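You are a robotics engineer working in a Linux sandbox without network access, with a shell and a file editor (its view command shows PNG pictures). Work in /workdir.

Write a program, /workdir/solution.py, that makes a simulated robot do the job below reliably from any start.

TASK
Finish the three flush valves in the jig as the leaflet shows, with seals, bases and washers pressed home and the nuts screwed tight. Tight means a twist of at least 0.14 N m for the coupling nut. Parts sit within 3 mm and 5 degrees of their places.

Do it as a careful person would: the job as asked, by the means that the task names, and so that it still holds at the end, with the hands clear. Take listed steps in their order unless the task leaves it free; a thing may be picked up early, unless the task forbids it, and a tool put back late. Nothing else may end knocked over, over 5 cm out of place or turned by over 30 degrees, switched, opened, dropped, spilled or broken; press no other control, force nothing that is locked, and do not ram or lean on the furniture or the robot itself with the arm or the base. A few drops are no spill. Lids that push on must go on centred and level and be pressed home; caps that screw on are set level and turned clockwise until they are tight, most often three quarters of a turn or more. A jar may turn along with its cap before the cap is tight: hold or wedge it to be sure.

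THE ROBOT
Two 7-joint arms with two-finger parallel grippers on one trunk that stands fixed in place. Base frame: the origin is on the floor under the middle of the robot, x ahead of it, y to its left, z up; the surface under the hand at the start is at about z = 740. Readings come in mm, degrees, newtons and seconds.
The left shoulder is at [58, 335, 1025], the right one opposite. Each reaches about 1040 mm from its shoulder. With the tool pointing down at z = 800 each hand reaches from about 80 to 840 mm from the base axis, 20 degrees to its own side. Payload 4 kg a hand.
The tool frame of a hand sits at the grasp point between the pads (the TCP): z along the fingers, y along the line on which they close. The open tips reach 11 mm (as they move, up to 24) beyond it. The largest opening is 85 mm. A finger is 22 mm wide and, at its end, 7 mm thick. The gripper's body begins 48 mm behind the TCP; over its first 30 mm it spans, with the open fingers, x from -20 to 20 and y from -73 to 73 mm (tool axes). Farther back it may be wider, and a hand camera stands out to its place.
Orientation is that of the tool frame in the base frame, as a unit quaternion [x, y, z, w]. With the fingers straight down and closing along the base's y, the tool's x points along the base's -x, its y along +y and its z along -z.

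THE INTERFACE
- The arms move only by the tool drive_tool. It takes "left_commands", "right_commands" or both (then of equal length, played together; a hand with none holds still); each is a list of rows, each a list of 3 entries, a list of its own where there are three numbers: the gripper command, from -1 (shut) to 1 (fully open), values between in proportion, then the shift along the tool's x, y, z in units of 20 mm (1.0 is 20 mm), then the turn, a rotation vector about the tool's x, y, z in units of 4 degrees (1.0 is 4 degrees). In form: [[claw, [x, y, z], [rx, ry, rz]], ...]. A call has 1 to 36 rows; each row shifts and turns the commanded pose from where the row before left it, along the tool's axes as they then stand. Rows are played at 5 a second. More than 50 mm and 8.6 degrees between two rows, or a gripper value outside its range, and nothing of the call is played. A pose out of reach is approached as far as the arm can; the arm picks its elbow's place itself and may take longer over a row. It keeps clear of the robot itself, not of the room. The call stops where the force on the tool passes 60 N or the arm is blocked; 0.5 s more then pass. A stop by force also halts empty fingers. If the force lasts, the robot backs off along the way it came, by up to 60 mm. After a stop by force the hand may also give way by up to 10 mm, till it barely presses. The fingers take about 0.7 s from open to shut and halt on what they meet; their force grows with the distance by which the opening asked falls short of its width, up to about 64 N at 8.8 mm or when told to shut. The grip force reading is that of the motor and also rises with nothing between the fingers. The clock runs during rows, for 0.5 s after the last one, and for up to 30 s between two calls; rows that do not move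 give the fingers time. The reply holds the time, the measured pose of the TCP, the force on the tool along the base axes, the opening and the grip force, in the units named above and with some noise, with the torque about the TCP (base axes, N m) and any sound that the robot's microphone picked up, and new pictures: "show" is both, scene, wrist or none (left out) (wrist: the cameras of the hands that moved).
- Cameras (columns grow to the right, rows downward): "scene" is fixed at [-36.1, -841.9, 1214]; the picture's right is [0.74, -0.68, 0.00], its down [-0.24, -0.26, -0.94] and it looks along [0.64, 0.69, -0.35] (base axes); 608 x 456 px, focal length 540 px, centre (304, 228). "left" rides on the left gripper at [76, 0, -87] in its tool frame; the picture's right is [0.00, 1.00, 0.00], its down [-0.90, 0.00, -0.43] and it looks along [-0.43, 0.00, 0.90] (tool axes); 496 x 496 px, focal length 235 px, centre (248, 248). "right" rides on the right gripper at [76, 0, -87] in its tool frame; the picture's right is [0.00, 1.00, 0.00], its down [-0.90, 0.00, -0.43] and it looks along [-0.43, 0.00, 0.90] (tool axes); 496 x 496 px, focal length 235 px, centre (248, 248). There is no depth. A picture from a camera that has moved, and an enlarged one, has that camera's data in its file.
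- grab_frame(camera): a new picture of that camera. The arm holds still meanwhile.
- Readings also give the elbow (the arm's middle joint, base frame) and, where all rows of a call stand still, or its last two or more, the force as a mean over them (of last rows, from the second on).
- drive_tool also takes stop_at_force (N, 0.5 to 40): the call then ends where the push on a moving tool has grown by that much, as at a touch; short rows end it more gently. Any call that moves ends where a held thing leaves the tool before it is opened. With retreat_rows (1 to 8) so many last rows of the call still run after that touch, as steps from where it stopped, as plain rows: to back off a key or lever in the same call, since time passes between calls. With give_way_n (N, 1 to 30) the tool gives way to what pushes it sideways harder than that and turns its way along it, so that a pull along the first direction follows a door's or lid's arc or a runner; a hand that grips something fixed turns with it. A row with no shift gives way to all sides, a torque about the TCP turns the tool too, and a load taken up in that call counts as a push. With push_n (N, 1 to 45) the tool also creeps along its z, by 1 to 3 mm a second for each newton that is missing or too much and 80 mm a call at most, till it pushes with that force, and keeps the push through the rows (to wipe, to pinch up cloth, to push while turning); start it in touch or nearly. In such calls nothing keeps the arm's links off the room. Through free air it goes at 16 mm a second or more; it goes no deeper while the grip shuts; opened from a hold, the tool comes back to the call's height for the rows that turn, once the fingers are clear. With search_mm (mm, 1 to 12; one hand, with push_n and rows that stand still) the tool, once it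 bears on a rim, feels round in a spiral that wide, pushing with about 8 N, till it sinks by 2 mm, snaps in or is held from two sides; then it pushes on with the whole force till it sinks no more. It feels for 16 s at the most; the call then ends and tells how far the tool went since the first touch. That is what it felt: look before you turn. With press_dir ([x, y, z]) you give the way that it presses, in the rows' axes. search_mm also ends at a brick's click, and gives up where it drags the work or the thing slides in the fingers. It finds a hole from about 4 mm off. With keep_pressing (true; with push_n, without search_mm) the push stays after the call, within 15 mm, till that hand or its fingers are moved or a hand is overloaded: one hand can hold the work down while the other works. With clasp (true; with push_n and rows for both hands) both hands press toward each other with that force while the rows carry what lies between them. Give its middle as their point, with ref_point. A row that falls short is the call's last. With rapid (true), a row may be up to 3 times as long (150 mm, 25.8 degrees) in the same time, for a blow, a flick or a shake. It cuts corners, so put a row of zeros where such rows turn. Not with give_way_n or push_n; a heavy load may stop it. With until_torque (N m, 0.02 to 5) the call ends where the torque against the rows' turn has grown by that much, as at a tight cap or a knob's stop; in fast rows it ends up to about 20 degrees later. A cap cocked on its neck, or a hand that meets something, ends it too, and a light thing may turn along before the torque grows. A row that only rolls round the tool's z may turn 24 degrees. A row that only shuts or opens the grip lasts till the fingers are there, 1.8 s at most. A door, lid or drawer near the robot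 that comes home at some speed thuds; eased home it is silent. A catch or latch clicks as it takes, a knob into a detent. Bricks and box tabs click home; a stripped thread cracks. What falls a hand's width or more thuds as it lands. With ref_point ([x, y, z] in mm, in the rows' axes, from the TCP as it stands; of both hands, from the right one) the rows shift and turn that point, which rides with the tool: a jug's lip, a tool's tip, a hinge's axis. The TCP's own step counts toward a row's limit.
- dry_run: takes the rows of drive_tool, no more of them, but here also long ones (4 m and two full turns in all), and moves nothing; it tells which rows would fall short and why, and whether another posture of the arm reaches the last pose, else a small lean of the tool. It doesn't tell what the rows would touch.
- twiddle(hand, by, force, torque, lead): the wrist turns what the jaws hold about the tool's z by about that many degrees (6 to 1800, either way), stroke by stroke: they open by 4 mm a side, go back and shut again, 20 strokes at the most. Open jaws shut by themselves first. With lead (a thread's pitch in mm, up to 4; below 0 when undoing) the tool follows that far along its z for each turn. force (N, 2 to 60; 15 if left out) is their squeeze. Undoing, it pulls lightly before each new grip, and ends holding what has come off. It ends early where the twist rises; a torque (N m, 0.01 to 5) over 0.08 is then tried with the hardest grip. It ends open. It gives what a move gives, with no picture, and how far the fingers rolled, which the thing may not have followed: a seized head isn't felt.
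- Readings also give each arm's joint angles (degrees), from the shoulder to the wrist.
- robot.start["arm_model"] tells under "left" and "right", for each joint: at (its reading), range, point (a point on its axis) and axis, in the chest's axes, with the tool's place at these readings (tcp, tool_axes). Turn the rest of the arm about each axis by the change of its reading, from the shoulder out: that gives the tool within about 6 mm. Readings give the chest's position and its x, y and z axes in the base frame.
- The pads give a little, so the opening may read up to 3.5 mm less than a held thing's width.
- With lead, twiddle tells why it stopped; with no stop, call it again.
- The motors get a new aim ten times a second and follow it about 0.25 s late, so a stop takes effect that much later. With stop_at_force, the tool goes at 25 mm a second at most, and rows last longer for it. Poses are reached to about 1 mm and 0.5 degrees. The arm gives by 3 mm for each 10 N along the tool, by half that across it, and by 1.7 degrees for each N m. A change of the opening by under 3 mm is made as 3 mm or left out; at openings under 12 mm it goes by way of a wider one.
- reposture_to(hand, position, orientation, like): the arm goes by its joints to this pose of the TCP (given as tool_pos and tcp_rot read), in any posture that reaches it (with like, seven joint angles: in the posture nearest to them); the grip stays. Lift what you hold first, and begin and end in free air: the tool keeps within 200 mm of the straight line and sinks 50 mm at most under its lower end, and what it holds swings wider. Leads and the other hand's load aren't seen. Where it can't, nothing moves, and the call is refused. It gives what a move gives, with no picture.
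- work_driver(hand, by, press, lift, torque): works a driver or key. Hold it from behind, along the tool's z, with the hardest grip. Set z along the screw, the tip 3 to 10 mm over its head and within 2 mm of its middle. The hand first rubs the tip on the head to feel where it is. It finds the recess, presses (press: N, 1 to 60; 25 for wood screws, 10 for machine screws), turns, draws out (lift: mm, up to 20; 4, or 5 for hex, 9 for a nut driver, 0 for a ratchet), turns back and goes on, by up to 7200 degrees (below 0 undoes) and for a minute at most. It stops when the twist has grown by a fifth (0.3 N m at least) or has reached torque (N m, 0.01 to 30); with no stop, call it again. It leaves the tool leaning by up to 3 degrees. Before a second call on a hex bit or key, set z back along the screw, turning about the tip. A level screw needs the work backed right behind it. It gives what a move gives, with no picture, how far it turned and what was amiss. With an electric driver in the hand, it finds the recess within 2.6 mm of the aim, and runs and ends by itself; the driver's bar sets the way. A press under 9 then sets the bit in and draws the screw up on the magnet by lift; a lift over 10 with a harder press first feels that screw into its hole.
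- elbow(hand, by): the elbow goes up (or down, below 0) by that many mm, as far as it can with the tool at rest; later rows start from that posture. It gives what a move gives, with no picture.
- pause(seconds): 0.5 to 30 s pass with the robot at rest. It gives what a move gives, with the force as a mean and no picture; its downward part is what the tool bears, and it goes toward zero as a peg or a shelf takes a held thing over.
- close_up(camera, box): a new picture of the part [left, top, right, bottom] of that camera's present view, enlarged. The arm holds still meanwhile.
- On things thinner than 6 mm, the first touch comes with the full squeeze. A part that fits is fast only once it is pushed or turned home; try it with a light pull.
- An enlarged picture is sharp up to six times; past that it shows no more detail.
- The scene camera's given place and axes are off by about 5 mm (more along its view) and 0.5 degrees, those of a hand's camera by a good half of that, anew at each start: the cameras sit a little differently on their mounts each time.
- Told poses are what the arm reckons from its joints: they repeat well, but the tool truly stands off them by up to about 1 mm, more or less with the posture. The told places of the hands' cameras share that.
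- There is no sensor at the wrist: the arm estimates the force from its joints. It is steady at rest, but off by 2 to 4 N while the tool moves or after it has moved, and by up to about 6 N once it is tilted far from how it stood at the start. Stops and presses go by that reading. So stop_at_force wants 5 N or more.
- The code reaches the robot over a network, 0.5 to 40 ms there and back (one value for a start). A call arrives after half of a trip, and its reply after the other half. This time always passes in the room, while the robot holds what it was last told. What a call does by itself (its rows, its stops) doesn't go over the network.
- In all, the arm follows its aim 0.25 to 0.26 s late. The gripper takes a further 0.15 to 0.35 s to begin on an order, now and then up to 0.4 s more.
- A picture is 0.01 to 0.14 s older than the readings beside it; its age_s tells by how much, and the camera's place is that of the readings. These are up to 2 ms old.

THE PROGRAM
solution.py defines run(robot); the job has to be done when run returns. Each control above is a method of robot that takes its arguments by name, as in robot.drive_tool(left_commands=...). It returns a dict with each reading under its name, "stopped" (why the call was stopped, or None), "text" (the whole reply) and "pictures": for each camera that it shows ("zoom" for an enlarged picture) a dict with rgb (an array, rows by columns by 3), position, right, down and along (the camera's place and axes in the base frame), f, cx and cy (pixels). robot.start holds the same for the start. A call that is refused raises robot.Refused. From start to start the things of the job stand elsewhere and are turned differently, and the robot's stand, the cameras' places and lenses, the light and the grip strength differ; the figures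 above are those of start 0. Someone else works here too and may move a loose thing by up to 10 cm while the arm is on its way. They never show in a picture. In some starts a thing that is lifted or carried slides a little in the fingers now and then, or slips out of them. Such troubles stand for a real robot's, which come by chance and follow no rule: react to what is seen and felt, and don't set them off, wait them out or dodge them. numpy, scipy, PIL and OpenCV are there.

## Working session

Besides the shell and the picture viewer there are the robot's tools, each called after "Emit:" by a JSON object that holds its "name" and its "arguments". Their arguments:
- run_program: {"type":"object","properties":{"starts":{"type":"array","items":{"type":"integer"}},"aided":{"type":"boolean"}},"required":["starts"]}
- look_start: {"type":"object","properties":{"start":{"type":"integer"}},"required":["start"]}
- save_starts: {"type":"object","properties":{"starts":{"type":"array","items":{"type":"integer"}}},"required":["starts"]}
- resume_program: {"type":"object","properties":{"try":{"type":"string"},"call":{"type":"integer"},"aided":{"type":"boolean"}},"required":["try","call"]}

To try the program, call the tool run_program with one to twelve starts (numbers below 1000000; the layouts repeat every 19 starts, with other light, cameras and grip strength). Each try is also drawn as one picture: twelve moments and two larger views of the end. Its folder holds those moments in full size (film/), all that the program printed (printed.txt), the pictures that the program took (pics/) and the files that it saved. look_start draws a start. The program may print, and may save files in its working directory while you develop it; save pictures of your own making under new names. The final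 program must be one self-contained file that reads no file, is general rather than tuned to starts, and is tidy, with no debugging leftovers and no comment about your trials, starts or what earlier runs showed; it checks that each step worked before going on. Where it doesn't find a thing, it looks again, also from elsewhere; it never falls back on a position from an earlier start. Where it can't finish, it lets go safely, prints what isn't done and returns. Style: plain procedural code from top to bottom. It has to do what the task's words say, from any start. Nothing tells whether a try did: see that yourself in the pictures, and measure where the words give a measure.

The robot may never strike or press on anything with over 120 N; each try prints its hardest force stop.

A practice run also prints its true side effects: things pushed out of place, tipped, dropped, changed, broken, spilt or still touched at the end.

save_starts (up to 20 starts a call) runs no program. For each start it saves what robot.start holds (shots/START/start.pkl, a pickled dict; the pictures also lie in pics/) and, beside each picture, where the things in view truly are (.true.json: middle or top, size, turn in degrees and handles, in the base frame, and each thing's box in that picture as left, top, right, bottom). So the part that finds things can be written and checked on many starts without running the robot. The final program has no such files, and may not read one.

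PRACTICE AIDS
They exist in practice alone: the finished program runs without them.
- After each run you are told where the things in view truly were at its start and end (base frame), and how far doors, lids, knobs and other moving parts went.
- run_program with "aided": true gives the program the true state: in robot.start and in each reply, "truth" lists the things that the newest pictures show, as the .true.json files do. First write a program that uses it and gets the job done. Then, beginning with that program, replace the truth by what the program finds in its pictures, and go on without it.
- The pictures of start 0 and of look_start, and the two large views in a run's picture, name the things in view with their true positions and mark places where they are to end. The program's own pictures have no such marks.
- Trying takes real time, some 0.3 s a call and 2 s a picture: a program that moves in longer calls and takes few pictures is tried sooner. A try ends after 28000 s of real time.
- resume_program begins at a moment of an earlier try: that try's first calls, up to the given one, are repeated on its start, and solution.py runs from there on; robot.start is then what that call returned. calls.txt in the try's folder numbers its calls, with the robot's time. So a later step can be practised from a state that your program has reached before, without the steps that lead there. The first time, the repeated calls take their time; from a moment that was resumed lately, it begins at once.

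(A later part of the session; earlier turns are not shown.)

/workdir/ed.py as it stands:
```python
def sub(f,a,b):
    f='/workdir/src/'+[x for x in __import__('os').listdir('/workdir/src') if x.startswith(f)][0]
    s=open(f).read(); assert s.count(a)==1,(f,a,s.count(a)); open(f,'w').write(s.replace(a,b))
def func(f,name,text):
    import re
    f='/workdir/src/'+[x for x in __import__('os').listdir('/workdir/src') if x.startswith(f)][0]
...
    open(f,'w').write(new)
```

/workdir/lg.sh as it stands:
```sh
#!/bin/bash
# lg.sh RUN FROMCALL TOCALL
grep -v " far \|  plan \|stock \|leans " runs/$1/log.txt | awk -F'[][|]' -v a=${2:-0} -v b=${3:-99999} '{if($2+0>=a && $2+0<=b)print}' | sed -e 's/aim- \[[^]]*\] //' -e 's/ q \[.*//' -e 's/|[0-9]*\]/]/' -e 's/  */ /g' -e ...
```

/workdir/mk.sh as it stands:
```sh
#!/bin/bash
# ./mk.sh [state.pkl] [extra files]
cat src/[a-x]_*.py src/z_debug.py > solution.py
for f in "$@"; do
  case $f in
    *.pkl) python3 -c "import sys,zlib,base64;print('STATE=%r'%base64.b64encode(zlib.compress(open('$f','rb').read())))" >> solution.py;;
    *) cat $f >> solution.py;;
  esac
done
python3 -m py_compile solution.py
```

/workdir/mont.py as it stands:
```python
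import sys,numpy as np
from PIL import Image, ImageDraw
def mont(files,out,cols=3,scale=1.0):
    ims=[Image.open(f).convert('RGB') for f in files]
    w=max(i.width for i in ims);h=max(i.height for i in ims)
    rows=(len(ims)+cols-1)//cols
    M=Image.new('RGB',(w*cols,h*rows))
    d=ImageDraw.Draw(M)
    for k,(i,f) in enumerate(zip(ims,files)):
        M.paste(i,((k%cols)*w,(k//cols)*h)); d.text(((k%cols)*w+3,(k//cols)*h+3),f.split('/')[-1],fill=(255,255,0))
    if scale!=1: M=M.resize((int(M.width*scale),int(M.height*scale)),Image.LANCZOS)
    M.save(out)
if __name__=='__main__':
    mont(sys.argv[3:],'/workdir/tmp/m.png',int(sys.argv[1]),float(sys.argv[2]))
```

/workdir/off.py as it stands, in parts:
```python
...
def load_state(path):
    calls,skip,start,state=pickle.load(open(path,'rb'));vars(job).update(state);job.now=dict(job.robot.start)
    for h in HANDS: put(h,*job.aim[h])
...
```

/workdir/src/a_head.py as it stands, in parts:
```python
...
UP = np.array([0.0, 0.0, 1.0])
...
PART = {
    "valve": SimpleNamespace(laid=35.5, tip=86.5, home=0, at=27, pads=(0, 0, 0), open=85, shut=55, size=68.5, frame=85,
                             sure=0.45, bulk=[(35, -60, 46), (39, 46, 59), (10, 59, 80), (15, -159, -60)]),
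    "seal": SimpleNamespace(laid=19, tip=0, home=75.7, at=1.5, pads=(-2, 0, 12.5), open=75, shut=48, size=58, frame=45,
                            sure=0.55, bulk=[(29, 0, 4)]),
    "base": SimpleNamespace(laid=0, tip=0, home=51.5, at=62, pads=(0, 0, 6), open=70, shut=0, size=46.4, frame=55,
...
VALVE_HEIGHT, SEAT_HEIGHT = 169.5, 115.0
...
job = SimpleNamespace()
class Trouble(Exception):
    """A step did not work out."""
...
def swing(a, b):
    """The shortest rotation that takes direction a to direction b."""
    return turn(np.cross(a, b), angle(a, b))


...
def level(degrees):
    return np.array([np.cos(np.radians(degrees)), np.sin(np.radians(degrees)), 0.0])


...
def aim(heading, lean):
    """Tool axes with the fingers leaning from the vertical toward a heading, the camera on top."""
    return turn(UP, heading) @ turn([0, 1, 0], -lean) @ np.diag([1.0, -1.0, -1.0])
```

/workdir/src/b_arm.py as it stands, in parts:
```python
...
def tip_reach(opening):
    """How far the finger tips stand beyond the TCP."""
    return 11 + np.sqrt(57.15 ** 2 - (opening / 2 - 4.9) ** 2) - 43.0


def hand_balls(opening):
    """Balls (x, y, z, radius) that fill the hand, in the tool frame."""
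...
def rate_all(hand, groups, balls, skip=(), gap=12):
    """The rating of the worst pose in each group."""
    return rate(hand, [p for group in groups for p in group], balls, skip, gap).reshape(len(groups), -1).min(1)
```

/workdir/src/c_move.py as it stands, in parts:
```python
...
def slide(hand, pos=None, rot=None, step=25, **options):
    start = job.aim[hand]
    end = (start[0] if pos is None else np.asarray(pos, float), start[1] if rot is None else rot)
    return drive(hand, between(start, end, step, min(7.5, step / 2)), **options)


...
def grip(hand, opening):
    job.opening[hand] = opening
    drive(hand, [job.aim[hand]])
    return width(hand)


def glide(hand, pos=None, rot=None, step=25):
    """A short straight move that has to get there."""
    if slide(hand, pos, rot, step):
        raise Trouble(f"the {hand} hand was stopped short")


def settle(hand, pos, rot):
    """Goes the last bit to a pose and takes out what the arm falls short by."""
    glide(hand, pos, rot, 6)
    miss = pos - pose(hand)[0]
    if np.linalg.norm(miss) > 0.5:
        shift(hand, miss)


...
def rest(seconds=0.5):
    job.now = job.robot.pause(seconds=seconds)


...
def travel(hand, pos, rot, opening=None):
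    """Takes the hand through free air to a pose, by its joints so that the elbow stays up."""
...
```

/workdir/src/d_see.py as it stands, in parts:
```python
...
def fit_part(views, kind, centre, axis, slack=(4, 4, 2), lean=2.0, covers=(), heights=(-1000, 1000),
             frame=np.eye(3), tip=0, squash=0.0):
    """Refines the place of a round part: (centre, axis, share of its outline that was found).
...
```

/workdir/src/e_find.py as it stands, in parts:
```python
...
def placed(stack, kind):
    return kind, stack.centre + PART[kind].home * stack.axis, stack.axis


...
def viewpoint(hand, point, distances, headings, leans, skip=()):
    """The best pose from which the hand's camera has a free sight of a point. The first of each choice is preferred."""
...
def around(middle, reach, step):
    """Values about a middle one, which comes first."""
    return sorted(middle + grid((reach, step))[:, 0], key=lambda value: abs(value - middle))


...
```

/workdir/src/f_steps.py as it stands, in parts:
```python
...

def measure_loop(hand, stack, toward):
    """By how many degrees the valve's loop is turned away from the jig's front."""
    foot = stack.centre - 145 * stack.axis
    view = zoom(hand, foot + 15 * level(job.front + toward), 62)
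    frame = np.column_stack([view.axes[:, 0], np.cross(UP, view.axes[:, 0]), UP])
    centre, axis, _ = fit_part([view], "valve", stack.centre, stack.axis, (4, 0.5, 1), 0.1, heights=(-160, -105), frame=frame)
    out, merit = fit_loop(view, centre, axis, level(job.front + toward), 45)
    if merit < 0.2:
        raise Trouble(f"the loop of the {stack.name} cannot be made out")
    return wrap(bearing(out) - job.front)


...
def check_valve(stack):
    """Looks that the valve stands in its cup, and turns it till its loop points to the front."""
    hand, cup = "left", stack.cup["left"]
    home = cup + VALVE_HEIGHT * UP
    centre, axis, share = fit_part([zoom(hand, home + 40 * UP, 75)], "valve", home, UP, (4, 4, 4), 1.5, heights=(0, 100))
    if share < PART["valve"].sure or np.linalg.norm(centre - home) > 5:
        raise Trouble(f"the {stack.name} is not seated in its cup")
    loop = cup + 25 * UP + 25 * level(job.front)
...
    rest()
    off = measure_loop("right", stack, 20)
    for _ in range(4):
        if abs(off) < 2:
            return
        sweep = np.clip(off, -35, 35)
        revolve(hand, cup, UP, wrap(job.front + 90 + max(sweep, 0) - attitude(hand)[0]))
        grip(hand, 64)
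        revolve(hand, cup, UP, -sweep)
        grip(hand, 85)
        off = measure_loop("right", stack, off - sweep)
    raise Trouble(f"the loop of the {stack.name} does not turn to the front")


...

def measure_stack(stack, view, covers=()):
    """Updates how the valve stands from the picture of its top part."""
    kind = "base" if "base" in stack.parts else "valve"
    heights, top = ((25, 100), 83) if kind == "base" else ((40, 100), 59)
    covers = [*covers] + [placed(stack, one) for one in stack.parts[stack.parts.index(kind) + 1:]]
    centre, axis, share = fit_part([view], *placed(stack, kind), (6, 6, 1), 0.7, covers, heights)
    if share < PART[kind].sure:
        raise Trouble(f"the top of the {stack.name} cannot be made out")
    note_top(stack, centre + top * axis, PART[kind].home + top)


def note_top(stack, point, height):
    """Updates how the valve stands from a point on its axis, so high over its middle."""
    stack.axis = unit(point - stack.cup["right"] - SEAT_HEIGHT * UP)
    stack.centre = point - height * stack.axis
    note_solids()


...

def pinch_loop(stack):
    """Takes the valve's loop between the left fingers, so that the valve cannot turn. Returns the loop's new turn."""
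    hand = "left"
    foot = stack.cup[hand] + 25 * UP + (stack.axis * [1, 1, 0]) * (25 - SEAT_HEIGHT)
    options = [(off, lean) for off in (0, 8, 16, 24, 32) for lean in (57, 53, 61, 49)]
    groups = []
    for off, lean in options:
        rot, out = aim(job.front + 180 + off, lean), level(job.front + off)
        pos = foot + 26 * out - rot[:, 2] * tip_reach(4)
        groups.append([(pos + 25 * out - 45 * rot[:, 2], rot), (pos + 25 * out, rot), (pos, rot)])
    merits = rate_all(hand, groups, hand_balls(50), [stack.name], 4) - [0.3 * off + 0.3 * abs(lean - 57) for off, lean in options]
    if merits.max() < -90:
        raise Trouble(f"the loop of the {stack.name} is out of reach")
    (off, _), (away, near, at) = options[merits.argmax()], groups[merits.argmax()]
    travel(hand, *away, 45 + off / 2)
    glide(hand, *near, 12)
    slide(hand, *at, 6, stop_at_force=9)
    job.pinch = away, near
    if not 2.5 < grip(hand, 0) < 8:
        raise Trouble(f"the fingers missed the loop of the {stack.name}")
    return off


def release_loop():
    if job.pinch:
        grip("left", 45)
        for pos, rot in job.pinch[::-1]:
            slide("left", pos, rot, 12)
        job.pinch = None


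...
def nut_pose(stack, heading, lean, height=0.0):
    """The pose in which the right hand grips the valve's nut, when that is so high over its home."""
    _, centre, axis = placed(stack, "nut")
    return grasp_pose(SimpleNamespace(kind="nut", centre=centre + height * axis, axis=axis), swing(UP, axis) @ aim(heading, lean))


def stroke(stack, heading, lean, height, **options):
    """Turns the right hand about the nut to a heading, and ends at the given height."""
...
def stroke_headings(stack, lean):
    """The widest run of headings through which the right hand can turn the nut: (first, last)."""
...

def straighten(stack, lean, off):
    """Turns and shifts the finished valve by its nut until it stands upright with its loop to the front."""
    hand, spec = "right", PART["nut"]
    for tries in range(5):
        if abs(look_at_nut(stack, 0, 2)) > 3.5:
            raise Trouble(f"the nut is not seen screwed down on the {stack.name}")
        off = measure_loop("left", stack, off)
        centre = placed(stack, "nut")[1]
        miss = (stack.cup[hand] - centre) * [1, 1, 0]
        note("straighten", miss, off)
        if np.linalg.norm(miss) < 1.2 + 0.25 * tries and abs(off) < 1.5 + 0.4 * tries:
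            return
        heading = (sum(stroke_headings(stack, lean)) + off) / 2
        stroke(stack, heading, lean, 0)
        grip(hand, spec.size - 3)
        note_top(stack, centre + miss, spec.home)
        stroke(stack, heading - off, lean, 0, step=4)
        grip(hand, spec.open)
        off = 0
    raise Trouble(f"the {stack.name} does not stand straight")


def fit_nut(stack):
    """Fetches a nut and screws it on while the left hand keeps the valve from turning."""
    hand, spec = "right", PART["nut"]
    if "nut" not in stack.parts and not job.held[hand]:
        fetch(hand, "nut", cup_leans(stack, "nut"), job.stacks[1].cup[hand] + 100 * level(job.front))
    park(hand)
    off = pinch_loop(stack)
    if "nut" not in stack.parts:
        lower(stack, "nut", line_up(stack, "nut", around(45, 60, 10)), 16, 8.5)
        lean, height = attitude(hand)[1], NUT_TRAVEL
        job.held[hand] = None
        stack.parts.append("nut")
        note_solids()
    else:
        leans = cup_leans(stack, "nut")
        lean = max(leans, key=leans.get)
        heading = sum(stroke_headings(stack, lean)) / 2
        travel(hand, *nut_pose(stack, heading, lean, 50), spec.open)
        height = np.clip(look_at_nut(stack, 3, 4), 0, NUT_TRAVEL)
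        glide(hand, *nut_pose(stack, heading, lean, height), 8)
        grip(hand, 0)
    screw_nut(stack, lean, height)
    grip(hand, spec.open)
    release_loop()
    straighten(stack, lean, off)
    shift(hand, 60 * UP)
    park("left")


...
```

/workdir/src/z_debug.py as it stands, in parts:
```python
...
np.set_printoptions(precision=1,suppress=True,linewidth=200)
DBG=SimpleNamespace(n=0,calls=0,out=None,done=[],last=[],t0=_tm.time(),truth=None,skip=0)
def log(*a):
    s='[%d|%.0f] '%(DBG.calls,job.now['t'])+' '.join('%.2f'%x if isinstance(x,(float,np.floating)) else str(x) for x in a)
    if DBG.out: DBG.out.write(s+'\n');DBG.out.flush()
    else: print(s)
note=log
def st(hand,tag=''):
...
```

```bash
cd /workdir && python3 - <<'E'
from ed import *
sub('z',"    else: print(s)\n","    elif DBG.loud: print(s)\n")
sub('z',"truth=None,skip=0)","truth=None,skip=0,loud=False)")
func('f','measure_stack','''
def measure_stack(stack, view, covers=()):
    """Updates how the valve stands from the picture of its top part."""
    kind = "base" if "base" in stack.parts else "valve"
    low, top = (25, 83) if kind == "base" else (40, 59)
    for slack, height in ((8, 55), (4, 55), (2, top)):
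        above = [placed(stack, one) for one in stack.parts[stack.parts.index(kind) + 1:]]
        centre, axis, share = fit_part([view], *placed(stack, kind), (slack, slack, 1), 0.7, [*covers, *above], (low, 100))
        if share < 0.35 or (height == top and share < PART[kind].sure):
            raise Trouble(f"the top of the {stack.name} cannot be made out")
        note_top(stack, centre + height * axis, PART[kind].home + height)
''')
func('f','pinch_loop','''
def hold_body(stack):
    """Takes the left valve round its body, from the free side."""
    hand = "left"
    pos = stack.centre + stack.cup[hand] - stack.cup["right"] + 22 * stack.axis
    rots = [swing(UP, stack.axis) @ aim(job.front + side, lean) for lean in (85, 80, 90) for side in (90, 80, 100)]
    groups = [[(pos - back * rot[:, 2], rot) for back in (95, 45, 0)] for rot in rots]
    merits = rate_all(hand, groups, hand_balls(85), [stack.name], 8) - 0.1 * np.arange(len(groups))
    if merits.max() < -90:
        raise Trouble(f"the {stack.name} is out of the left hand's reach")
    away, near, at = groups[merits.argmax()]
    travel(hand, *away, 85)
    glide(hand, *near, 15)
    job.hold = 85, [near, away]
    slide(hand, *at, 6, stop_at_force=9)
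    if abs(grip(hand, PART["valve"].shut) - PART["valve"].size) > 3:
        raise Trouble(f"the fingers missed the {stack.name}")
    return 0


def hold_loop(stack):
    """Takes the valve's loop between the left fingers. Returns by how much that turns the loop."""
    hand = "left"
    foot = stack.cup[hand] + 25 * UP + (stack.axis * [1, 1, 0]) * (25 - SEAT_HEIGHT)
    options = [(off, lean) for off in (0, 8, 16, 24, 32) for lean in (57, 53, 61, 49)]
    groups = []
    for off, lean in options:
        rot, out = aim(job.front + 180 + off, lean), level(job.front + off)
        pos = foot + 26 * out - rot[:, 2] * tip_reach(4)
        groups.append([(pos + 25 * out - 45 * rot[:, 2], rot), (pos + 25 * out, rot), (pos, rot)])
    merits = rate_all(hand, groups, hand_balls(50), [stack.name], 4) - [0.3 * off + 0.3 * abs(lean - 57) for off, lean in options]
    if merits.max() < -90:
        raise Trouble(f"the loop of the {stack.name} is out of reach")
    (off, _), (away, near, at) = options[merits.argmax()], groups[merits.argmax()]
    travel(hand, *away, 45 + off / 2)
    glide(hand, *near, 12)
    job.hold = 45, [near, away]
    slide(hand, *at, 6, stop_at_force=9)
    if not 2.5 < grip(hand, 0) < 8:
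        raise Trouble(f"the fingers missed the loop of the {stack.name}")
    return off
''')
func('f','release_loop','''
def release_valve():
    if job.hold:
        grip("left", job.hold[0])
        for pos, rot in job.hold[1]:
            slide("left", pos, rot, 12)
        job.hold = None
''')
s=open('src/f_steps.py').read().replace('release_loop','release_valve').replace('job.pinch','job.hold');open('src/f_steps.py','w').write(s)
sub('z','job.pinch','job.hold')
sub('z',"    vars(job).update(state);","    job.hold=None;vars(job).update(state);")
sub('f','off = pinch_loop(stack)','off = hold_body(stack) if stack is job.stacks[-1] else hold_loop(stack)')
sub('f','''def measure_loop(''','''def face_loop(hand, stack):
    """Brings a camera to the front of the valve's loop."""
    loop = stack.cup[hand] + 25 * UP + 25 * level(job.front)
    headings = around(job.front + 180, 30, 7.5)
    travel(hand, *viewpoint(hand, loop, (230, 270, 190), headings, (55, 50, 45, 60, 40), ["jig", "cups", stack.name]))
    rest()


def measure_loop(''')
sub('f','''    loop = cup + 25 * UP + 25 * level(job.front)
    travel("right", *viewpoint("right", loop, (250, 290, 220), around(job.front + 185, 15, 7.5), (55, 50, 45, 60, 65), ["jig", "cups", stack.name]))
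    rest()
''','''    face_loop("right", stack)
''')
sub('f','''    straighten(stack, lean, off)
''','''    face_loop("left", stack)
    straighten(stack, lean, off)
''')
sub('f','''        heading = (sum(stroke_headings(stack, lean)) + off) / 2
        stroke(stack, heading, lean, 0)
        grip(hand, spec.size - 3)
        note_top(stack, centre + miss, spec.home)
        stroke(stack, heading - off, lean, 0, step=4)
        grip(hand, spec.open)
''','''        heading = (sum(stroke_headings(stack, lean)) + off) / 2
        stroke(stack, heading, lean, 0)
        settle(hand, *nut_pose(stack, heading, lean))
        grip(hand, spec.size - 3)
        note_top(stack, centre + miss, spec.home)
        stroke(stack, heading - off, lean, 0, step=4)
        settle(hand, *nut_pose(stack, heading - off, lean))
        grip(hand, spec.open)
''')
sub('f','np.linalg.norm(miss) < 1.2 + 0.25 * tries and abs(off) < 1.5 + 0.4 * tries','np.linalg.norm(miss) < 1.4 + 0.3 * tries and abs(off) < 2 + 0.4 * tries')
E
./mk.sh
```

```text
(no output)
```

Emit:
{"name": "run_program", "arguments": {"starts": [9,0,14,6], "aided": true}}

```text
start 9: the program ran to its end; ended at 1380 s after 791 calls; force stops 0; side effects: none; picture: runs/035_start9/film.png
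truly, at the start (base frame, mm): unsealed flush valve middle [449.0, 585.0, 776.0], turned -91.0 degrees; unsealed flush valve middle [461.0, 474.0, 776.0], turned -88.0 degrees; unsealed flush valve middle [473.0, 363.0, 776.0], turned -85.0 degrees; orange seal middle [287.0, -132.0, 761.0], turned -88.0 degrees; valve base middle [656.0, 59.0, 782.0], turned -107.0 degrees; rubber washer middle [377.0, -128.0, 759.0], turned -88.0 degrees; coupling nut middle [379.0, 10.0, 750.0], turned -27.0 degrees; orange seal middle [291.0, -240.0, 761.0], turned -88.0 degrees; valve base middle [661.0, -149.0, 782.0], turned 125.0 degrees; rubber washer middle [381.0, -236.0, 759.0], turned -88.0 degrees; coupling nut middle [544.0, -94.0, 750.0], turned -63.0 degrees; orange seal middle [295.0, -347.0, 761.0], turned -88.0 degrees; valve base middle [523.0, -331.0, 782.0], turned -22.0 degrees; rubber washer middle [384.0, -344.0, 759.0], turned -88.0 degrees; coupling nut middle [747.0, -252.0, 750.0], turned 6.0 degrees; seal board middle [336.0, -238.0, 752.0], turned -88.0 degrees
truly, at the end (base frame, mm): unsealed flush valve middle [500.0, 235.0, 909.0], turned -178.0 degrees; unsealed flush valve middle [499.0, 129.0, 910.0], turned -148.0 degrees; unsealed flush valve middle [500.0, 25.0, 909.0], turned -179.0 degrees; orange seal middle [501.0, 235.0, 987.0], turned -3.0 degrees; valve base middle [501.0, 235.0, 1003.0], turned -121.0 degrees; rubber washer middle [501.0, 235.0, 999.0], turned -174.0 degrees; coupling nut middle [499.0, 26.0, 1042.0], turned -10.0 degrees; orange seal middle [497.0, 127.0, 987.0], turned 91.0 degrees; valve base middle [497.0, 126.0, 1003.0], turned 149.0 degrees; rubber washer middle [497.0, 126.0, 999.0], turned -152.0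 degrees; coupling nut middle [496.0, 125.0, 1042.0], turned -53.0 degrees; valve base middle [499.0, 25.0, 1003.0], turned -37.0 degrees; rubber washer middle [499.0, 25.0, 999.0], turned -165.0 degrees; coupling nut middle [747.0, -252.0, 750.0], turned 6.0 degrees; unsealed valve stem middle [499.0, 130.0, 897.0], slid to -0.1 (shut 0.0, open -32.0); unsealed valve stem middle [500.0, 25.0, 896.0], slid to -0.3 (shut 0.0, open -32.0)
truly, parts that move: unsealed valve stem slides from 0 (shut) to -32 (open) mm: -0 at the start, -32 to 70 on the way, -0.3 at the end
Trouble: the valve does not go down into its cup
Trouble: the valve does not go down into its cup
Trouble: the valve does not go down into its cup
Trouble: the washer does not go onto the left valve
Trouble: the washer does not go onto the right valve
Trouble: the nut is not seen on the middle valve
Trouble: the nut is not seen on the middle valve
Trouble: the nut is not seen on the middle valve
Trouble: the nut is not seen on the middle valve
Trouble: the nut is not seen on the middle valve
CRASH Trouble('giving up') attempt
steps done 13 real 1605 s

start 0: the program ran to its end; ended at 1590 s after 934 calls; force stops 0; side effects: none; picture: runs/035_start0/film.png
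truly, at the start (base frame, mm): unsealed flush valve middle [599.0, 535.0, 776.0], turned -91.0 degrees; unsealed flush valve middle [611.0, 424.0, 776.0], turned -88.0 degrees; unsealed flush valve middle [623.0, 313.0, 776.0], turned -85.0 degrees; orange seal middle [432.0, -150.0, 761.0], turned -91.0 degrees; valve base middle [846.0, -28.0, 782.0], turned 122.0 degrees; rubber washer middle [522.0, -152.0, 759.0], turned -91.0 degrees; coupling nut middle [529.0, 158.0, 750.0], turned 70.0 degrees; orange seal middle [430.0, -258.0, 761.0], turned -91.0 degrees; valve base middle [655.0, -130.0, 782.0], turned 51.0 degrees; rubber washer middle [520.0, -260.0, 759.0], turned -91.0 degrees; coupling nut middle [758.0, -272.0, 750.0], turned -45.0 degrees; orange seal middle [427.0, -366.0, 761.0], turned -91.0 degrees; valve base middle [805.0, -440.0, 782.0], turned -133.0 degrees; rubber washer middle [517.0, -368.0, 759.0], turned -91.0 degrees; coupling nut middle [627.0, -425.0, 750.0], turned -103.0 degrees; unsealed valve stem middle [611.0, 312.0, 775.0], slid to -0.0 (shut 0.0, open -32.0)
truly, at the end (base frame, mm): unsealed flush valve middle [648.0, 185.0, 910.0], turned 180.0 degrees; unsealed flush valve middle [650.0, 80.0, 909.0], turned 180.0 degrees; unsealed flush valve middle [649.0, -25.0, 910.0], turned -179.0 degrees; orange seal middle [649.0, 185.0, 987.0], turned -36.0 degrees; valve base middle [649.0, 185.0, 1003.0], turned 75.0 degrees; rubber washer middle [649.0, 185.0, 999.0], turned 174.0 degrees; coupling nut middle [650.0, -25.0, 1043.0], turned 92.0 degrees; orange seal middle [649.0, 80.0, 987.0], turned -19.0 degrees; valve base middle [649.0, 80.0, 1003.0], turned 26.0 degrees; rubber washer middle [649.0, 80.0, 999.0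], turned -130.0 degrees; coupling nut middle [649.0, 80.0, 1042.0], turned -28.0 degrees; orange seal middle [650.0, -25.0, 987.0], turned -137.0 degrees; valve base middle [650.0, -25.0, 1003.0], turned -132.0 degrees; rubber washer middle [650.0, -25.0, 999.0], turned -147.0 degrees; coupling nut middle [649.0, 185.0, 1043.0], turned -131.0 degrees; unsealed valve stem middle [648.0, 185.0, 896.0], slid to -0.6 (shut 0.0, open -32.0)
truly, parts that move: unsealed valve stem slides from 0 (shut) to -32 (open) mm: -0 at the start, -32 to 70 on the way, -0.6 at the end
Trouble: the valve does not go down into its cup
Trouble: the valve does not go down into its cup
Trouble: the valve does not go down into its cup
Trouble: the valve does not go down into its cup
Trouble: the washer does not go onto the middle valve
steps done 15 real 1936 s

start 14: the program ran to its end; ended at 181 s after 78 calls; force stops 0; side effects: vj valve3 is still touched; picture: runs/035_start14/film.png
truly, at the start (base frame, mm): unsealed flush valve middle [449.0, 385.0, 776.0], turned -91.0 degrees; unsealed flush valve middle [461.0, 274.0, 776.0], turned -88.0 degrees; unsealed flush valve middle [473.0, 163.0, 776.0], turned -85.0 degrees; orange seal middle [302.0, -329.0, 761.0], turned -93.0 degrees; valve base middle [325.0, -153.0, 782.0], turned 0.0 degrees; rubber washer middle [392.0, -334.0, 759.0], turned -93.0 degrees; coupling nut middle [346.0, -32.0, 750.0], turned -65.0 degrees; orange seal middle [296.0, -437.0, 761.0], turned -93.0 degrees; valve base middle [557.0, -490.0, 782.0], turned -172.0 degrees; rubber washer middle [386.0, -442.0, 759.0], turned -93.0 degrees; coupling nut middle [518.0, -332.0, 750.0], turned -58.0 degrees; orange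 seal middle [290.0, -545.0, 761.0], turned -93.0 degrees; valve base middle [799.0, -480.0, 782.0], turned -103.0 degrees; rubber washer middle [380.0, -550.0, 759.0], turned -93.0 degrees; coupling nut middle [533.0, -637.0, 750.0], turned -174.0 degrees; seal board middle [341.0, -440.0, 752.0], turned -93.0 degrees
truly, at the end (base frame, mm): unsealed flush valve middle [449.0, 385.0, 776.0], turned -91.0 degrees; unsealed flush valve middle [461.0, 275.0, 776.0], turned -88.0 degrees; unsealed flush valve middle [500.0, -168.0, 1114.0], turned -160.0 degrees; orange seal middle [302.0, -329.0, 761.0], turned -93.0 degrees; valve base middle [325.0, -153.0, 782.0], turned 0.0 degrees; rubber washer middle [392.0, -334.0, 759.0], turned -93.0 degrees; coupling nut middle [346.0, -32.0, 750.0], turned -65.0 degrees; orange seal middle [296.0, -437.0, 761.0], turned -93.0 degrees; valve base middle [557.0, -490.0, 782.0], turned -172.0 degrees; rubber washer middle [386.0, -442.0, 759.0], turned -93.0 degrees; coupling nut middle [518.0, -332.0, 750.0], turned -58.0 degrees; orange seal middle [290.0, -545.0, 761.0], turned -93.0 degrees; valve base middle [799.0, -480.0, 782.0], turned -103.0 degrees; rubber washer middle [380.0, -550.0, 759.0], turned -93.0 degrees; coupling nut middle [533.0, -637.0, 750.0], turned -174.0 degrees; unsealed valve stem middle [500.0, -168.0, 1070.0], slid to -32.0 (shut 0.0, open -32.0)
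truly, parts that move: unsealed valve stem slides from 0 (shut) to -32 (open) mm: -0 at the start, -32 to 70 on the way, -32 at the end
Trouble: the valve does not go down into its cup
Trouble: the valve does not go down into its cup
Trouble: the valve does not go down into its cup
Trouble: the valve does not go down into its cup
Trouble: the valve does not go down into its cup
CRASH Trouble('giving up') attempt
steps done 0 real 194 s

start 6: the program ran to its end; ended at 798 s after 411 calls; force stops 0; side effects: none; picture: runs/035_start6/film.png
truly, at the start (base frame, mm): unsealed flush valve middle [499.0, 585.0, 776.0], turned -91.0 degrees; unsealed flush valve middle [511.0, 474.0, 776.0], turned -88.0 degrees; unsealed flush valve middle [523.0, 363.0, 776.0], turned -85.0 degrees; orange seal middle [350.0, -102.0, 761.0], turned -90.0 degrees; valve base middle [719.0, 92.0, 782.0], turned 177.0 degrees; rubber washer middle [440.0, -102.0, 759.0], turned -90.0 degrees; coupling nut middle [440.0, 118.0, 750.0], turned 30.0 degrees; orange seal middle [350.0, -210.0, 761.0], turned -90.0 degrees; valve base middle [587.0, -227.0, 782.0], turned -79.0 degrees; rubber washer middle [440.0, -210.0, 759.0], turned -90.0 degrees; coupling nut middle [600.0, -104.0, 750.0], turned 82.0 degrees; orange seal middle [350.0, -318.0, 761.0], turned -90.0 degrees; valve base middle [550.0, -364.0, 782.0], turned -101.0 degrees; rubber washer middle [440.0, -318.0, 759.0], turned -90.0 degrees; coupling nut middle [447.0, -437.0, 750.0], turned -133.0 degrees; seal board middle [395.0, -210.0, 752.0], turned -90.0 degrees
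truly, at the end (base frame, mm): unsealed flush valve middle [550.0, 235.0, 909.0], turned 177.0 degrees; unsealed flush valve middle [550.0, 130.0, 909.0], turned 178.0 degrees; unsealed flush valve middle [550.0, 25.0, 909.0], turned -180.0 degrees; orange seal middle [550.0, 235.0, 987.0], turned -25.0 degrees; valve base middle [719.0, 92.0, 782.0], turned 177.0 degrees; rubber washer middle [440.0, -102.0, 759.0], turned -90.0 degrees; coupling nut middle [440.0, 118.0, 750.0], turned 30.0 degrees; orange seal middle [550.0, 129.0, 987.0], turned 6.0 degrees; valve base middle [587.0, -227.0, 782.0], turned -79.0 degrees; rubber washer middle [440.0, -210.0, 759.0], turned -90.0 degrees; coupling nut middle [600.0, -104.0, 750.0], turned 82.0 degrees; orange seal middle [350.0, -318.0, 761.0], turned -90.0 degrees; valve base middle [550.0, -364.0, 782.0], turned -101.0 degrees; rubber washer middle [440.0, -318.0, 759.0], turned -90.0 degrees; coupling nut middle [447.0, -437.0, 750.0], turned -133.0 degrees; unsealed valve stem middle [550.0, 235.0, 896.0], slid to -0.4 (shut 0.0, open -32.0)
truly, parts that move: unsealed valve stem slides from 0 (shut) to -32 (open) mm: -0 at the start, -32 to -0 on the way, -0.4 at the end
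Trouble: no seal can be found within reach
Trouble: no seal can be found within reach
Trouble: no seal can be found within reach
Trouble: no seal can be found within reach
Trouble: no seal can be found within reach
CRASH Trouble('giving up') attempt
steps done 5 real 699 s
```

```bash
cd /workdir && ./lg.sh 035_start14 20 80 | grep "jig\|hanging\|hold\|>>\|grip" | sed -e 's/moved \[[^]]*\] //'| cut -c1-150 | head -24; for r in 9 0; do echo; ./lg.sh 035_start$r 20 150 | grep "jig\|hanging\|TROUB\|grip 55\|>>" | sed -e 's/moved \[[^]]*\] //'| cut -c1-140; done;  python3 mont.py 3 0.7 runs/035_start14/o00[2-4]*
```

```text
[23] jig [500.7 -65.3 740.] -0.01
[26] jig [501.5 -64.8 740.] 0.14
[41] grip 55 l [500. 164.5 777.8] hd 3 ln -12 F [-0.6, 3.2, 1.2] w 68.40 ff 42.50
[48] fit hanging valve [500.3 -171.3 1115.9] axis [0.2 0.7] share 0.76 o2 TRUTH err [-0.7 -1.3 0.9] tilt 0 yaw -160.0
[48] hold [1.3 0.7 0.9] lean 74.0 roll 0.0
[55] fit hanging valve [501.2 -170.4 1115.2] axis [-0.2 0.] share 0.76 o3 TRUTH err [-0.8 -0.4 0.2] tilt 1 yaw -160.0
[55] hold [1.1 0.5 0.8] lean 74.0 roll 0.0
[62] fit hanging valve [500.4 -169.9 1114.5] axis [0.2 -0.2] share 0.78 o4 TRUTH err [-0.6 -0.9 0.5] tilt 1 yaw -160.0
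[62] hold [0.8 0.3 0.9] lean 73.9 roll 0.1
[69] fit hanging valve [500.6 -170.4 1115.6] axis [0. 0.3] share 0.77 o5 TRUTH err [-1.4 -1.4 0.6] tilt 1 yaw -160.0
[69] hold [1.3 0.5 1.] lean 74.0 roll -0.0
[75] fit hanging valve [500.6 -170.4 1114.5] axis [-0. 0.2] share 0.77 o6 TRUTH err [-1.4 -1.4 0.5] tilt 1 yaw -160.0
[75] hold [1.1 0.6 1.1] lean 74.0 roll 0.0

[23] jig [500.6 133.4 740.] 0.33
[26] jig [499.1 131.2 740.] -0.01
[41] grip 55 l [499.6 364.7 778.4] hd 3 ln -11 F [-0.7, -0.3, 4.9] w 68.40 ff 48.90
[48] fit hanging valve [500.8 27.1 1115.9] axis [0.2 0.3] share 0.78 o2 TRUTH err [-0.2 0.1 0.9] tilt 0 yaw -160.0
[52] TROUBLE the valve does not go down into its cup
[55] fit hanging valve [501.2 28.8 1114.3] axis [0.1 -0.2] share 0.80 o3 TRUTH err [-0.8 -0.2 0.3] tilt 1 yaw -160.0
[88] grip 55 l [487. 474.6 778.3] hd 0 ln -11 F [2.7, -1.8, 3.9] w 68.40 ff 48.70
[94] fit hanging valve [499.8 131.5 1116.4] axis [-0.2 0.5] share 0.79 o12 TRUTH err [-0.2 -0.5 0.4] tilt 0 yaw -161.0
[98] TROUBLE the valve does not go down into its cup
[101] fit hanging valve [500.8 133.2 1114.7] axis [0. -0.] share 0.78 o13 TRUTH err [-0.2 -0.8 0.7] tilt 1 yaw -160.0
[125] grip 55 l [474.9 583.6 779.] hd -3 ln -12 F [1.9, -0.2, 2.3] w 68.40 ff 48.90
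[131] fit hanging valve [498.9 236.4 1115.9] axis [-0.1 0.8] share 0.77 o20 TRUTH err [-1.1 -0.6 0.9] tilt 0 yaw -160.0
[135] TROUBLE the valve does not go down into its cup
[138] fit hanging valve [500. 238.8 1115.1] axis [0.1 -0.3] share 0.80 o21 TRUTH err [-1. -0.2 0.1] tilt 1 yaw -160.0

[21] jig [652.4 76.7 740.] -0.38
[24] jig [649.2 79.2 740.] 0.04
[39] grip 55 l [650.6 314.7 778.7] hd 3 ln -11 F [1.0, -0.3, 1.7] w 68.40 ff 63.80
[46] fit hanging valve [652.3 -29.3 1114.3] axis [-0.3 0.8] share 0.78 o2 TRUTH err [1.3 -0.3 -0.7] tilt 1 yaw -160.0
[77] grip 55 l [638.7 425.6 778.] hd -0 ln -11 F [1.3, 1.7, 2.2] w 68.40 ff 63.50
[83] fit hanging valve [653.7 75.7 1114.8] axis [-0. 0.7] share 0.76 o11 TRUTH err [0.7 -0.3 -0.2] tilt 0 yaw -161.0
[112] grip 55 l [626.5 535.5 778.] hd -3 ln -11 F [1.2, 1.1, 3.3] w 68.40 ff 63.40
[118] fit hanging valve [654.1 180.5 1114.1] axis [0.1 0.5] share 0.74 o20 TRUTH err [1.1 -0.5 -0.9] tilt 0 yaw -161.0
[121] TROUBLE the valve does not go down into its cup
[124] fit hanging valve [653.4 182. 1114.6] axis [-0.1 -0.1] share 0.74 o21 TRUTH err [1.4 -0. -0.4] tilt 0 yaw -161.0
[128] TROUBLE the valve does not go down into its cup
[131] fit hanging valve [653.2 181.9 1114.5] axis [-0.1 0.] share 0.75 o22 TRUTH err [1.2 -0.1 -0.5] tilt 0 yaw -161.0
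[135] >> drive_tool stops so far: 1 | stopped in row 8 (left hand): the arm was blocked F [0.5, 2.2, -5.8] 
[135] TROUBLE the valve does not go down into its cup
[136] >> reposture_to stops so far: 1 F 
[137] >> reposture_to stops so far: 1 F 
[138] >> pause stops so far: 1 F 
[139] fit hanging valve [653.2 186.2 1122.6] axis [-0. -2.4] share 0.27 o23 TRUTH err [3.2 16.2 -3.4] tilt 17 yaw -158.0
[139] fit hanging valve [650.8 169.2 1125.7] axis [2.7 16.3] share 0.50 o24 TRUTH err [0.8 -0.8 -0.3] tilt 17 yaw -158.0
[140] >> drive_tool stops so far: 1 F [0.6, 0.2, 0.3] 
[141] >> drive_tool stops so far: 1 F [0.0, 0.3, 0.3] 
[143] >> drive_tool stops so far: 1 F [0.0, 0.9, -0.7] 
[143] TROUBLE the valve does not go down into its cup
[144] >> reposture_to stops so far: 1 F 
[145] >> pause stops so far: 1 F 
[146] fit hanging valve [653.9 181.7 1115.] axis [-0.2 0.2] share 0.71 o25 TRUTH err [1.9 -0.3 -1.] tilt 0 yaw -152.0
[147] >> drive_tool stops so far: 1 F [0.7, -0.4, 0.2] 
[149] >> drive_tool stops so far: 1 F [-0.3, 0.8, 0.8] 
```

View /workdir/tmp/m.png

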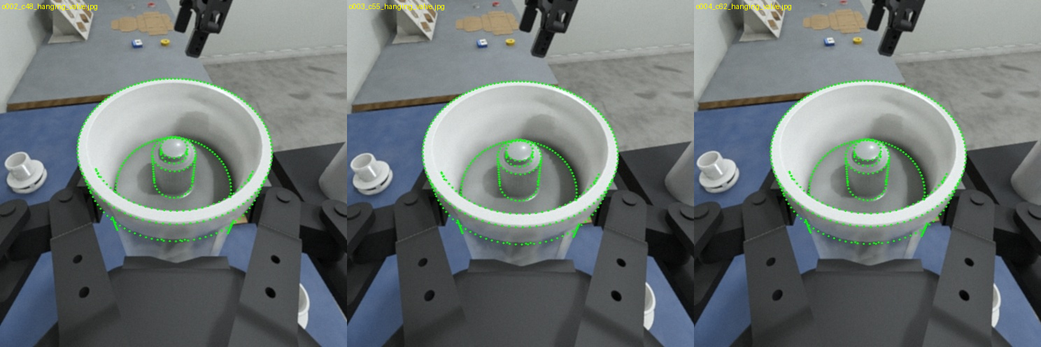

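```bash
cd /workdir && ls runs/035_start14/pics | head -12 | tr '\n' ' '; python3 - <<'E'
from PIL import Image
import glob
fs=sorted(glob.glob('runs/035_start14/pics/*right.png'));print(fs[:4])
im=Image.open(fs[2] if '026' in fs[2] else [f for f in fs if '026' in f][0]);im.crop((60,110,440,330)).resize((1140,660),Image.LANCZOS).save('tmp/m.png')
E
```

```text
000_left.json 000_left.png 000_right.json 000_right.png 000_scene.json 000_scene.png 006_left.json 006_left.png 013_right.json 013_right.png 019_left.json 019_left.png ['runs/035_start14/pics/000_right.png', 'runs/035_start14/pics/013_right.png', 'runs/035_start14/pics/030_right.png', 'runs/035_start14/pics/034_right.png']Traceback (most recent call last):
  File "<stdin>", line 4, in <module>
IndexError: list index out of range
```

View /workdir/tmp/m.png

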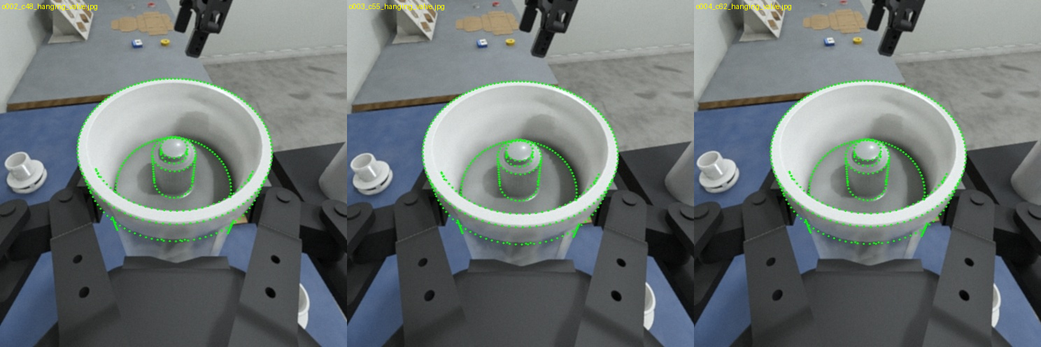

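```bash
cd /workdir && python3 - <<'E'
from PIL import Image
im=Image.open('runs/035_start14/pics/034_right.png');im.crop((40,90,460,330)).resize((1260,720),Image.LANCZOS).save('tmp/m.png')
E
```

```text
(no output)
```

View /workdir/tmp/m.png

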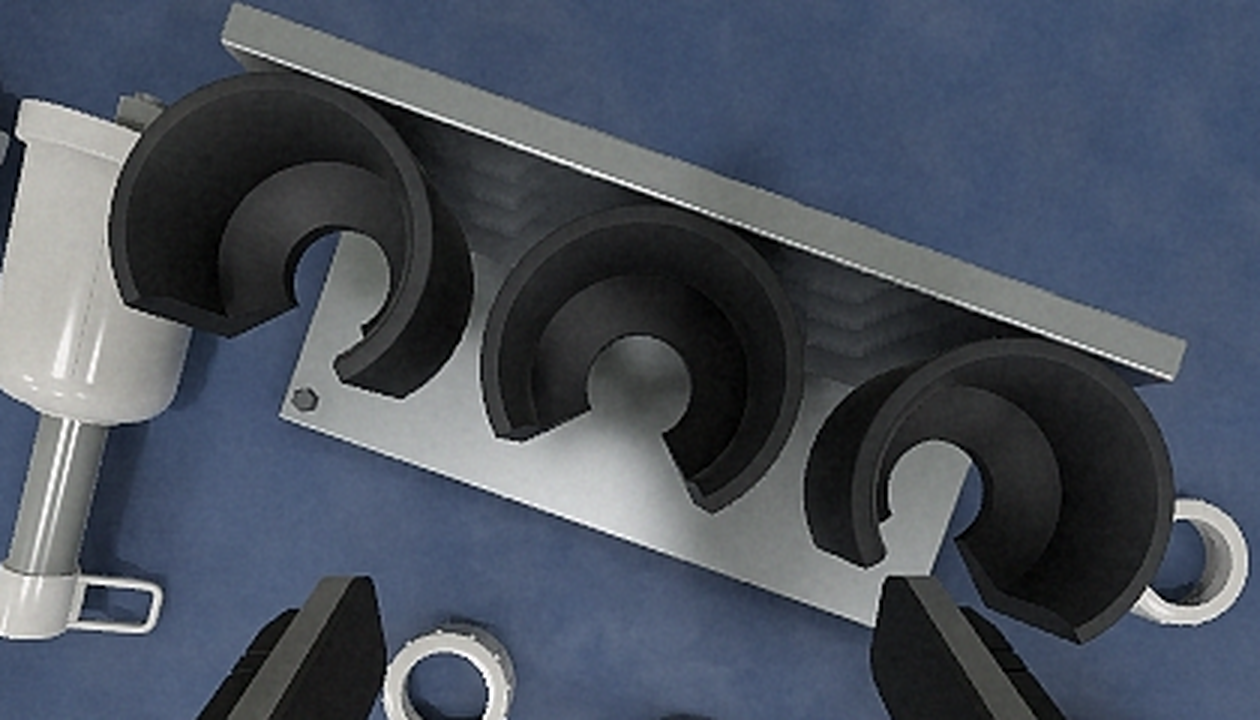

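```bash
cd /workdir && wc -l src/*.py && cat mk.sh lg.sh ed.py off.py && ls runs | tail -20
```

```text
  144 src/a_head.py
  167 src/b_arm.py
  180 src/c_move.py
  236 src/d_see.py
  273 src/e_find.py
  574 src/f_steps.py
  109 src/z_debug.py
 1683 total
#!/bin/bash
# ./mk.sh [state.pkl] [extra files]
cat src/[a-x]_*.py src/z_debug.py > solution.py
for f in "$@"; do
  case $f in
    *.pkl) python3 -c "import sys,zlib,base64;print('STATE=%r'%base64.b64encode(zlib.compress(open('$f','rb').read())))" >> solution.py;;
    *) cat $f >> solution.py;;
  esac
done
python3 -m py_compile solution.py
#!/bin/bash
# lg.sh RUN FROMCALL TOCALL
grep -v " far \|  plan \|stock \|leans " runs/$1/log.txt | awk -F'[][|]' -v a=${2:-0} -v b=${3:-99999} '{if($2+0>=a && $2+0<=b)print}' | sed -e 's/aim- \[[^]]*\] //' -e 's/ q \[.*//' -e 's/|[0-9]*\]/]/' -e 's/  */ /g' -e 's/\[ /[/g' -e 's/ \]/]/g' | cut -c1-${4:-200}
def sub(f,a,b):
    f='/workdir/src/'+[x for x in __import__('os').listdir('/workdir/src') if x.startswith(f)][0]
    s=open(f).read(); assert s.count(a)==1,(f,a,s.count(a)); open(f,'w').write(s.replace(a,b))
def func(f,name,text):
    import re
    f='/workdir/src/'+[x for x in __import__('os').listdir('/workdir/src') if x.startswith(f)][0]
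    s=open(f).read(); m=re.search(r'^def '+name+r'\(.*?(?=\n\n\n|\n*\Z)',s,re.S|re.M); assert m,name
    new=s[:m.start()]+text.strip('\n')+s[m.end():] if text.strip() else s[:m.start()].rstrip('\n')+s[m.end():]
    open(f,'w').write(new)
import pickle,glob,types
src=''.join(open(f).read() for f in sorted(glob.glob('/workdir/src/[a-z]_*.py')))
exec(src,globals())
def fake(i):
    r=types.SimpleNamespace(start=pickle.load(open(f'/workdir/shots/{i}/start.pkl','rb')),Refused=Exception)
    begin(r);return r
def load_views(path):
    vs=[SimpleNamespace(**d) for d in pickle.load(open(path,'rb'))]
    for v in vs: v.rgb=v.rgb.astype(np.float32);v.tone=cv2.GaussianBlur(16*np.sqrt(v.rgb),(0,0),0.8)
    return vs
def show(ims,cols,name='tmp/m.png',scale=1):
    ims=[np.clip(i,0,255).astype(np.uint8) for i in ims];ims=[np.dstack([i]*3) if i.ndim==2 else i for i in ims]
    ims+= [ims[0]*0]*(-len(ims)%cols)
    M=np.vstack([np.hstack(ims[k:k+cols]) for k in range(0,len(ims),cols)])
    if scale!=1: M=cv2.resize(M,None,fx=scale,fy=scale,interpolation=cv2.INTER_AREA)
    cv2.imwrite(name,M[...,::-1])
def thaw(o):
    if isinstance(o,dict) and 'png' in o:
        v=SimpleNamespace(**{k:x for k,x in o.items() if k!='png'});v.rgb=cv2.imdecode(o['png'],1).astype(np.float32);v.tone=cv2.GaussianBlur(16*np.sqrt(v.rgb),(0,0),0.8);return v
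    if isinstance(o,list): return [thaw(x) for x in o]
    return o
def loadf(p): return thaw(pickle.load(open(p,'rb')))
def over(v,kind,c,a,step=4,col=(255,0,0)):
    im=v.rgb.astype(np.uint8).copy()
    for u,w in project(v,contour(kind,c,a,v.eye,step)[0]):
        if abs(u)<3000 and abs(w)<3000: cv2.circle(im,(int((u-.5)*16),int((w-.5)*16)),16,col,-1,cv2.LINE_AA,4)
    return im
def load_state(path):
    calls,skip,start,state=pickle.load(open(path,'rb'));vars(job).update(state);job.now=dict(job.robot.start)
    for h in HANDS: put(h,*job.aim[h])
def put(h,p,R,w=None):
    m,q,e=posture(h,np.array(p,float),R);job.now[h+'_tool_pos']=list(p);job.now[h+'_tcp_rot']=Rotation.from_matrix(R).as_quat();job.now[h+'_elbow']=e;job.now[h+'_joint angles']=q
    if w: job.now[h+'_width']=w
def move_jig(x,y):
    d=np.array([x,y,740])-job.stacks[1].cup['left']
    for s in job.stacks:
        s.cup={h:s.cup['left']+d for h in HANDS};s.centre=s.cup['left']+VALVE_HEIGHT*UP;s.axis=UP
    for n in ('jig','cups','leaflet'): job.solids[n]=[(m+d,r,h) for m,r,h in job.solids[n]]
    job.solids['walls']=[(m+d,r,h) for m,r,h in job.solids['walls']]
    note_solids()
025_start3
025_start4
025_start5
026_start0
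026_start1
026_start2
027_start0
027_start1
027_start2
028_start1
029_start1
030_start1
031_start1
032_start1
033_start1
034_start1
035_start0
035_start14
035_start6
035_start9
```

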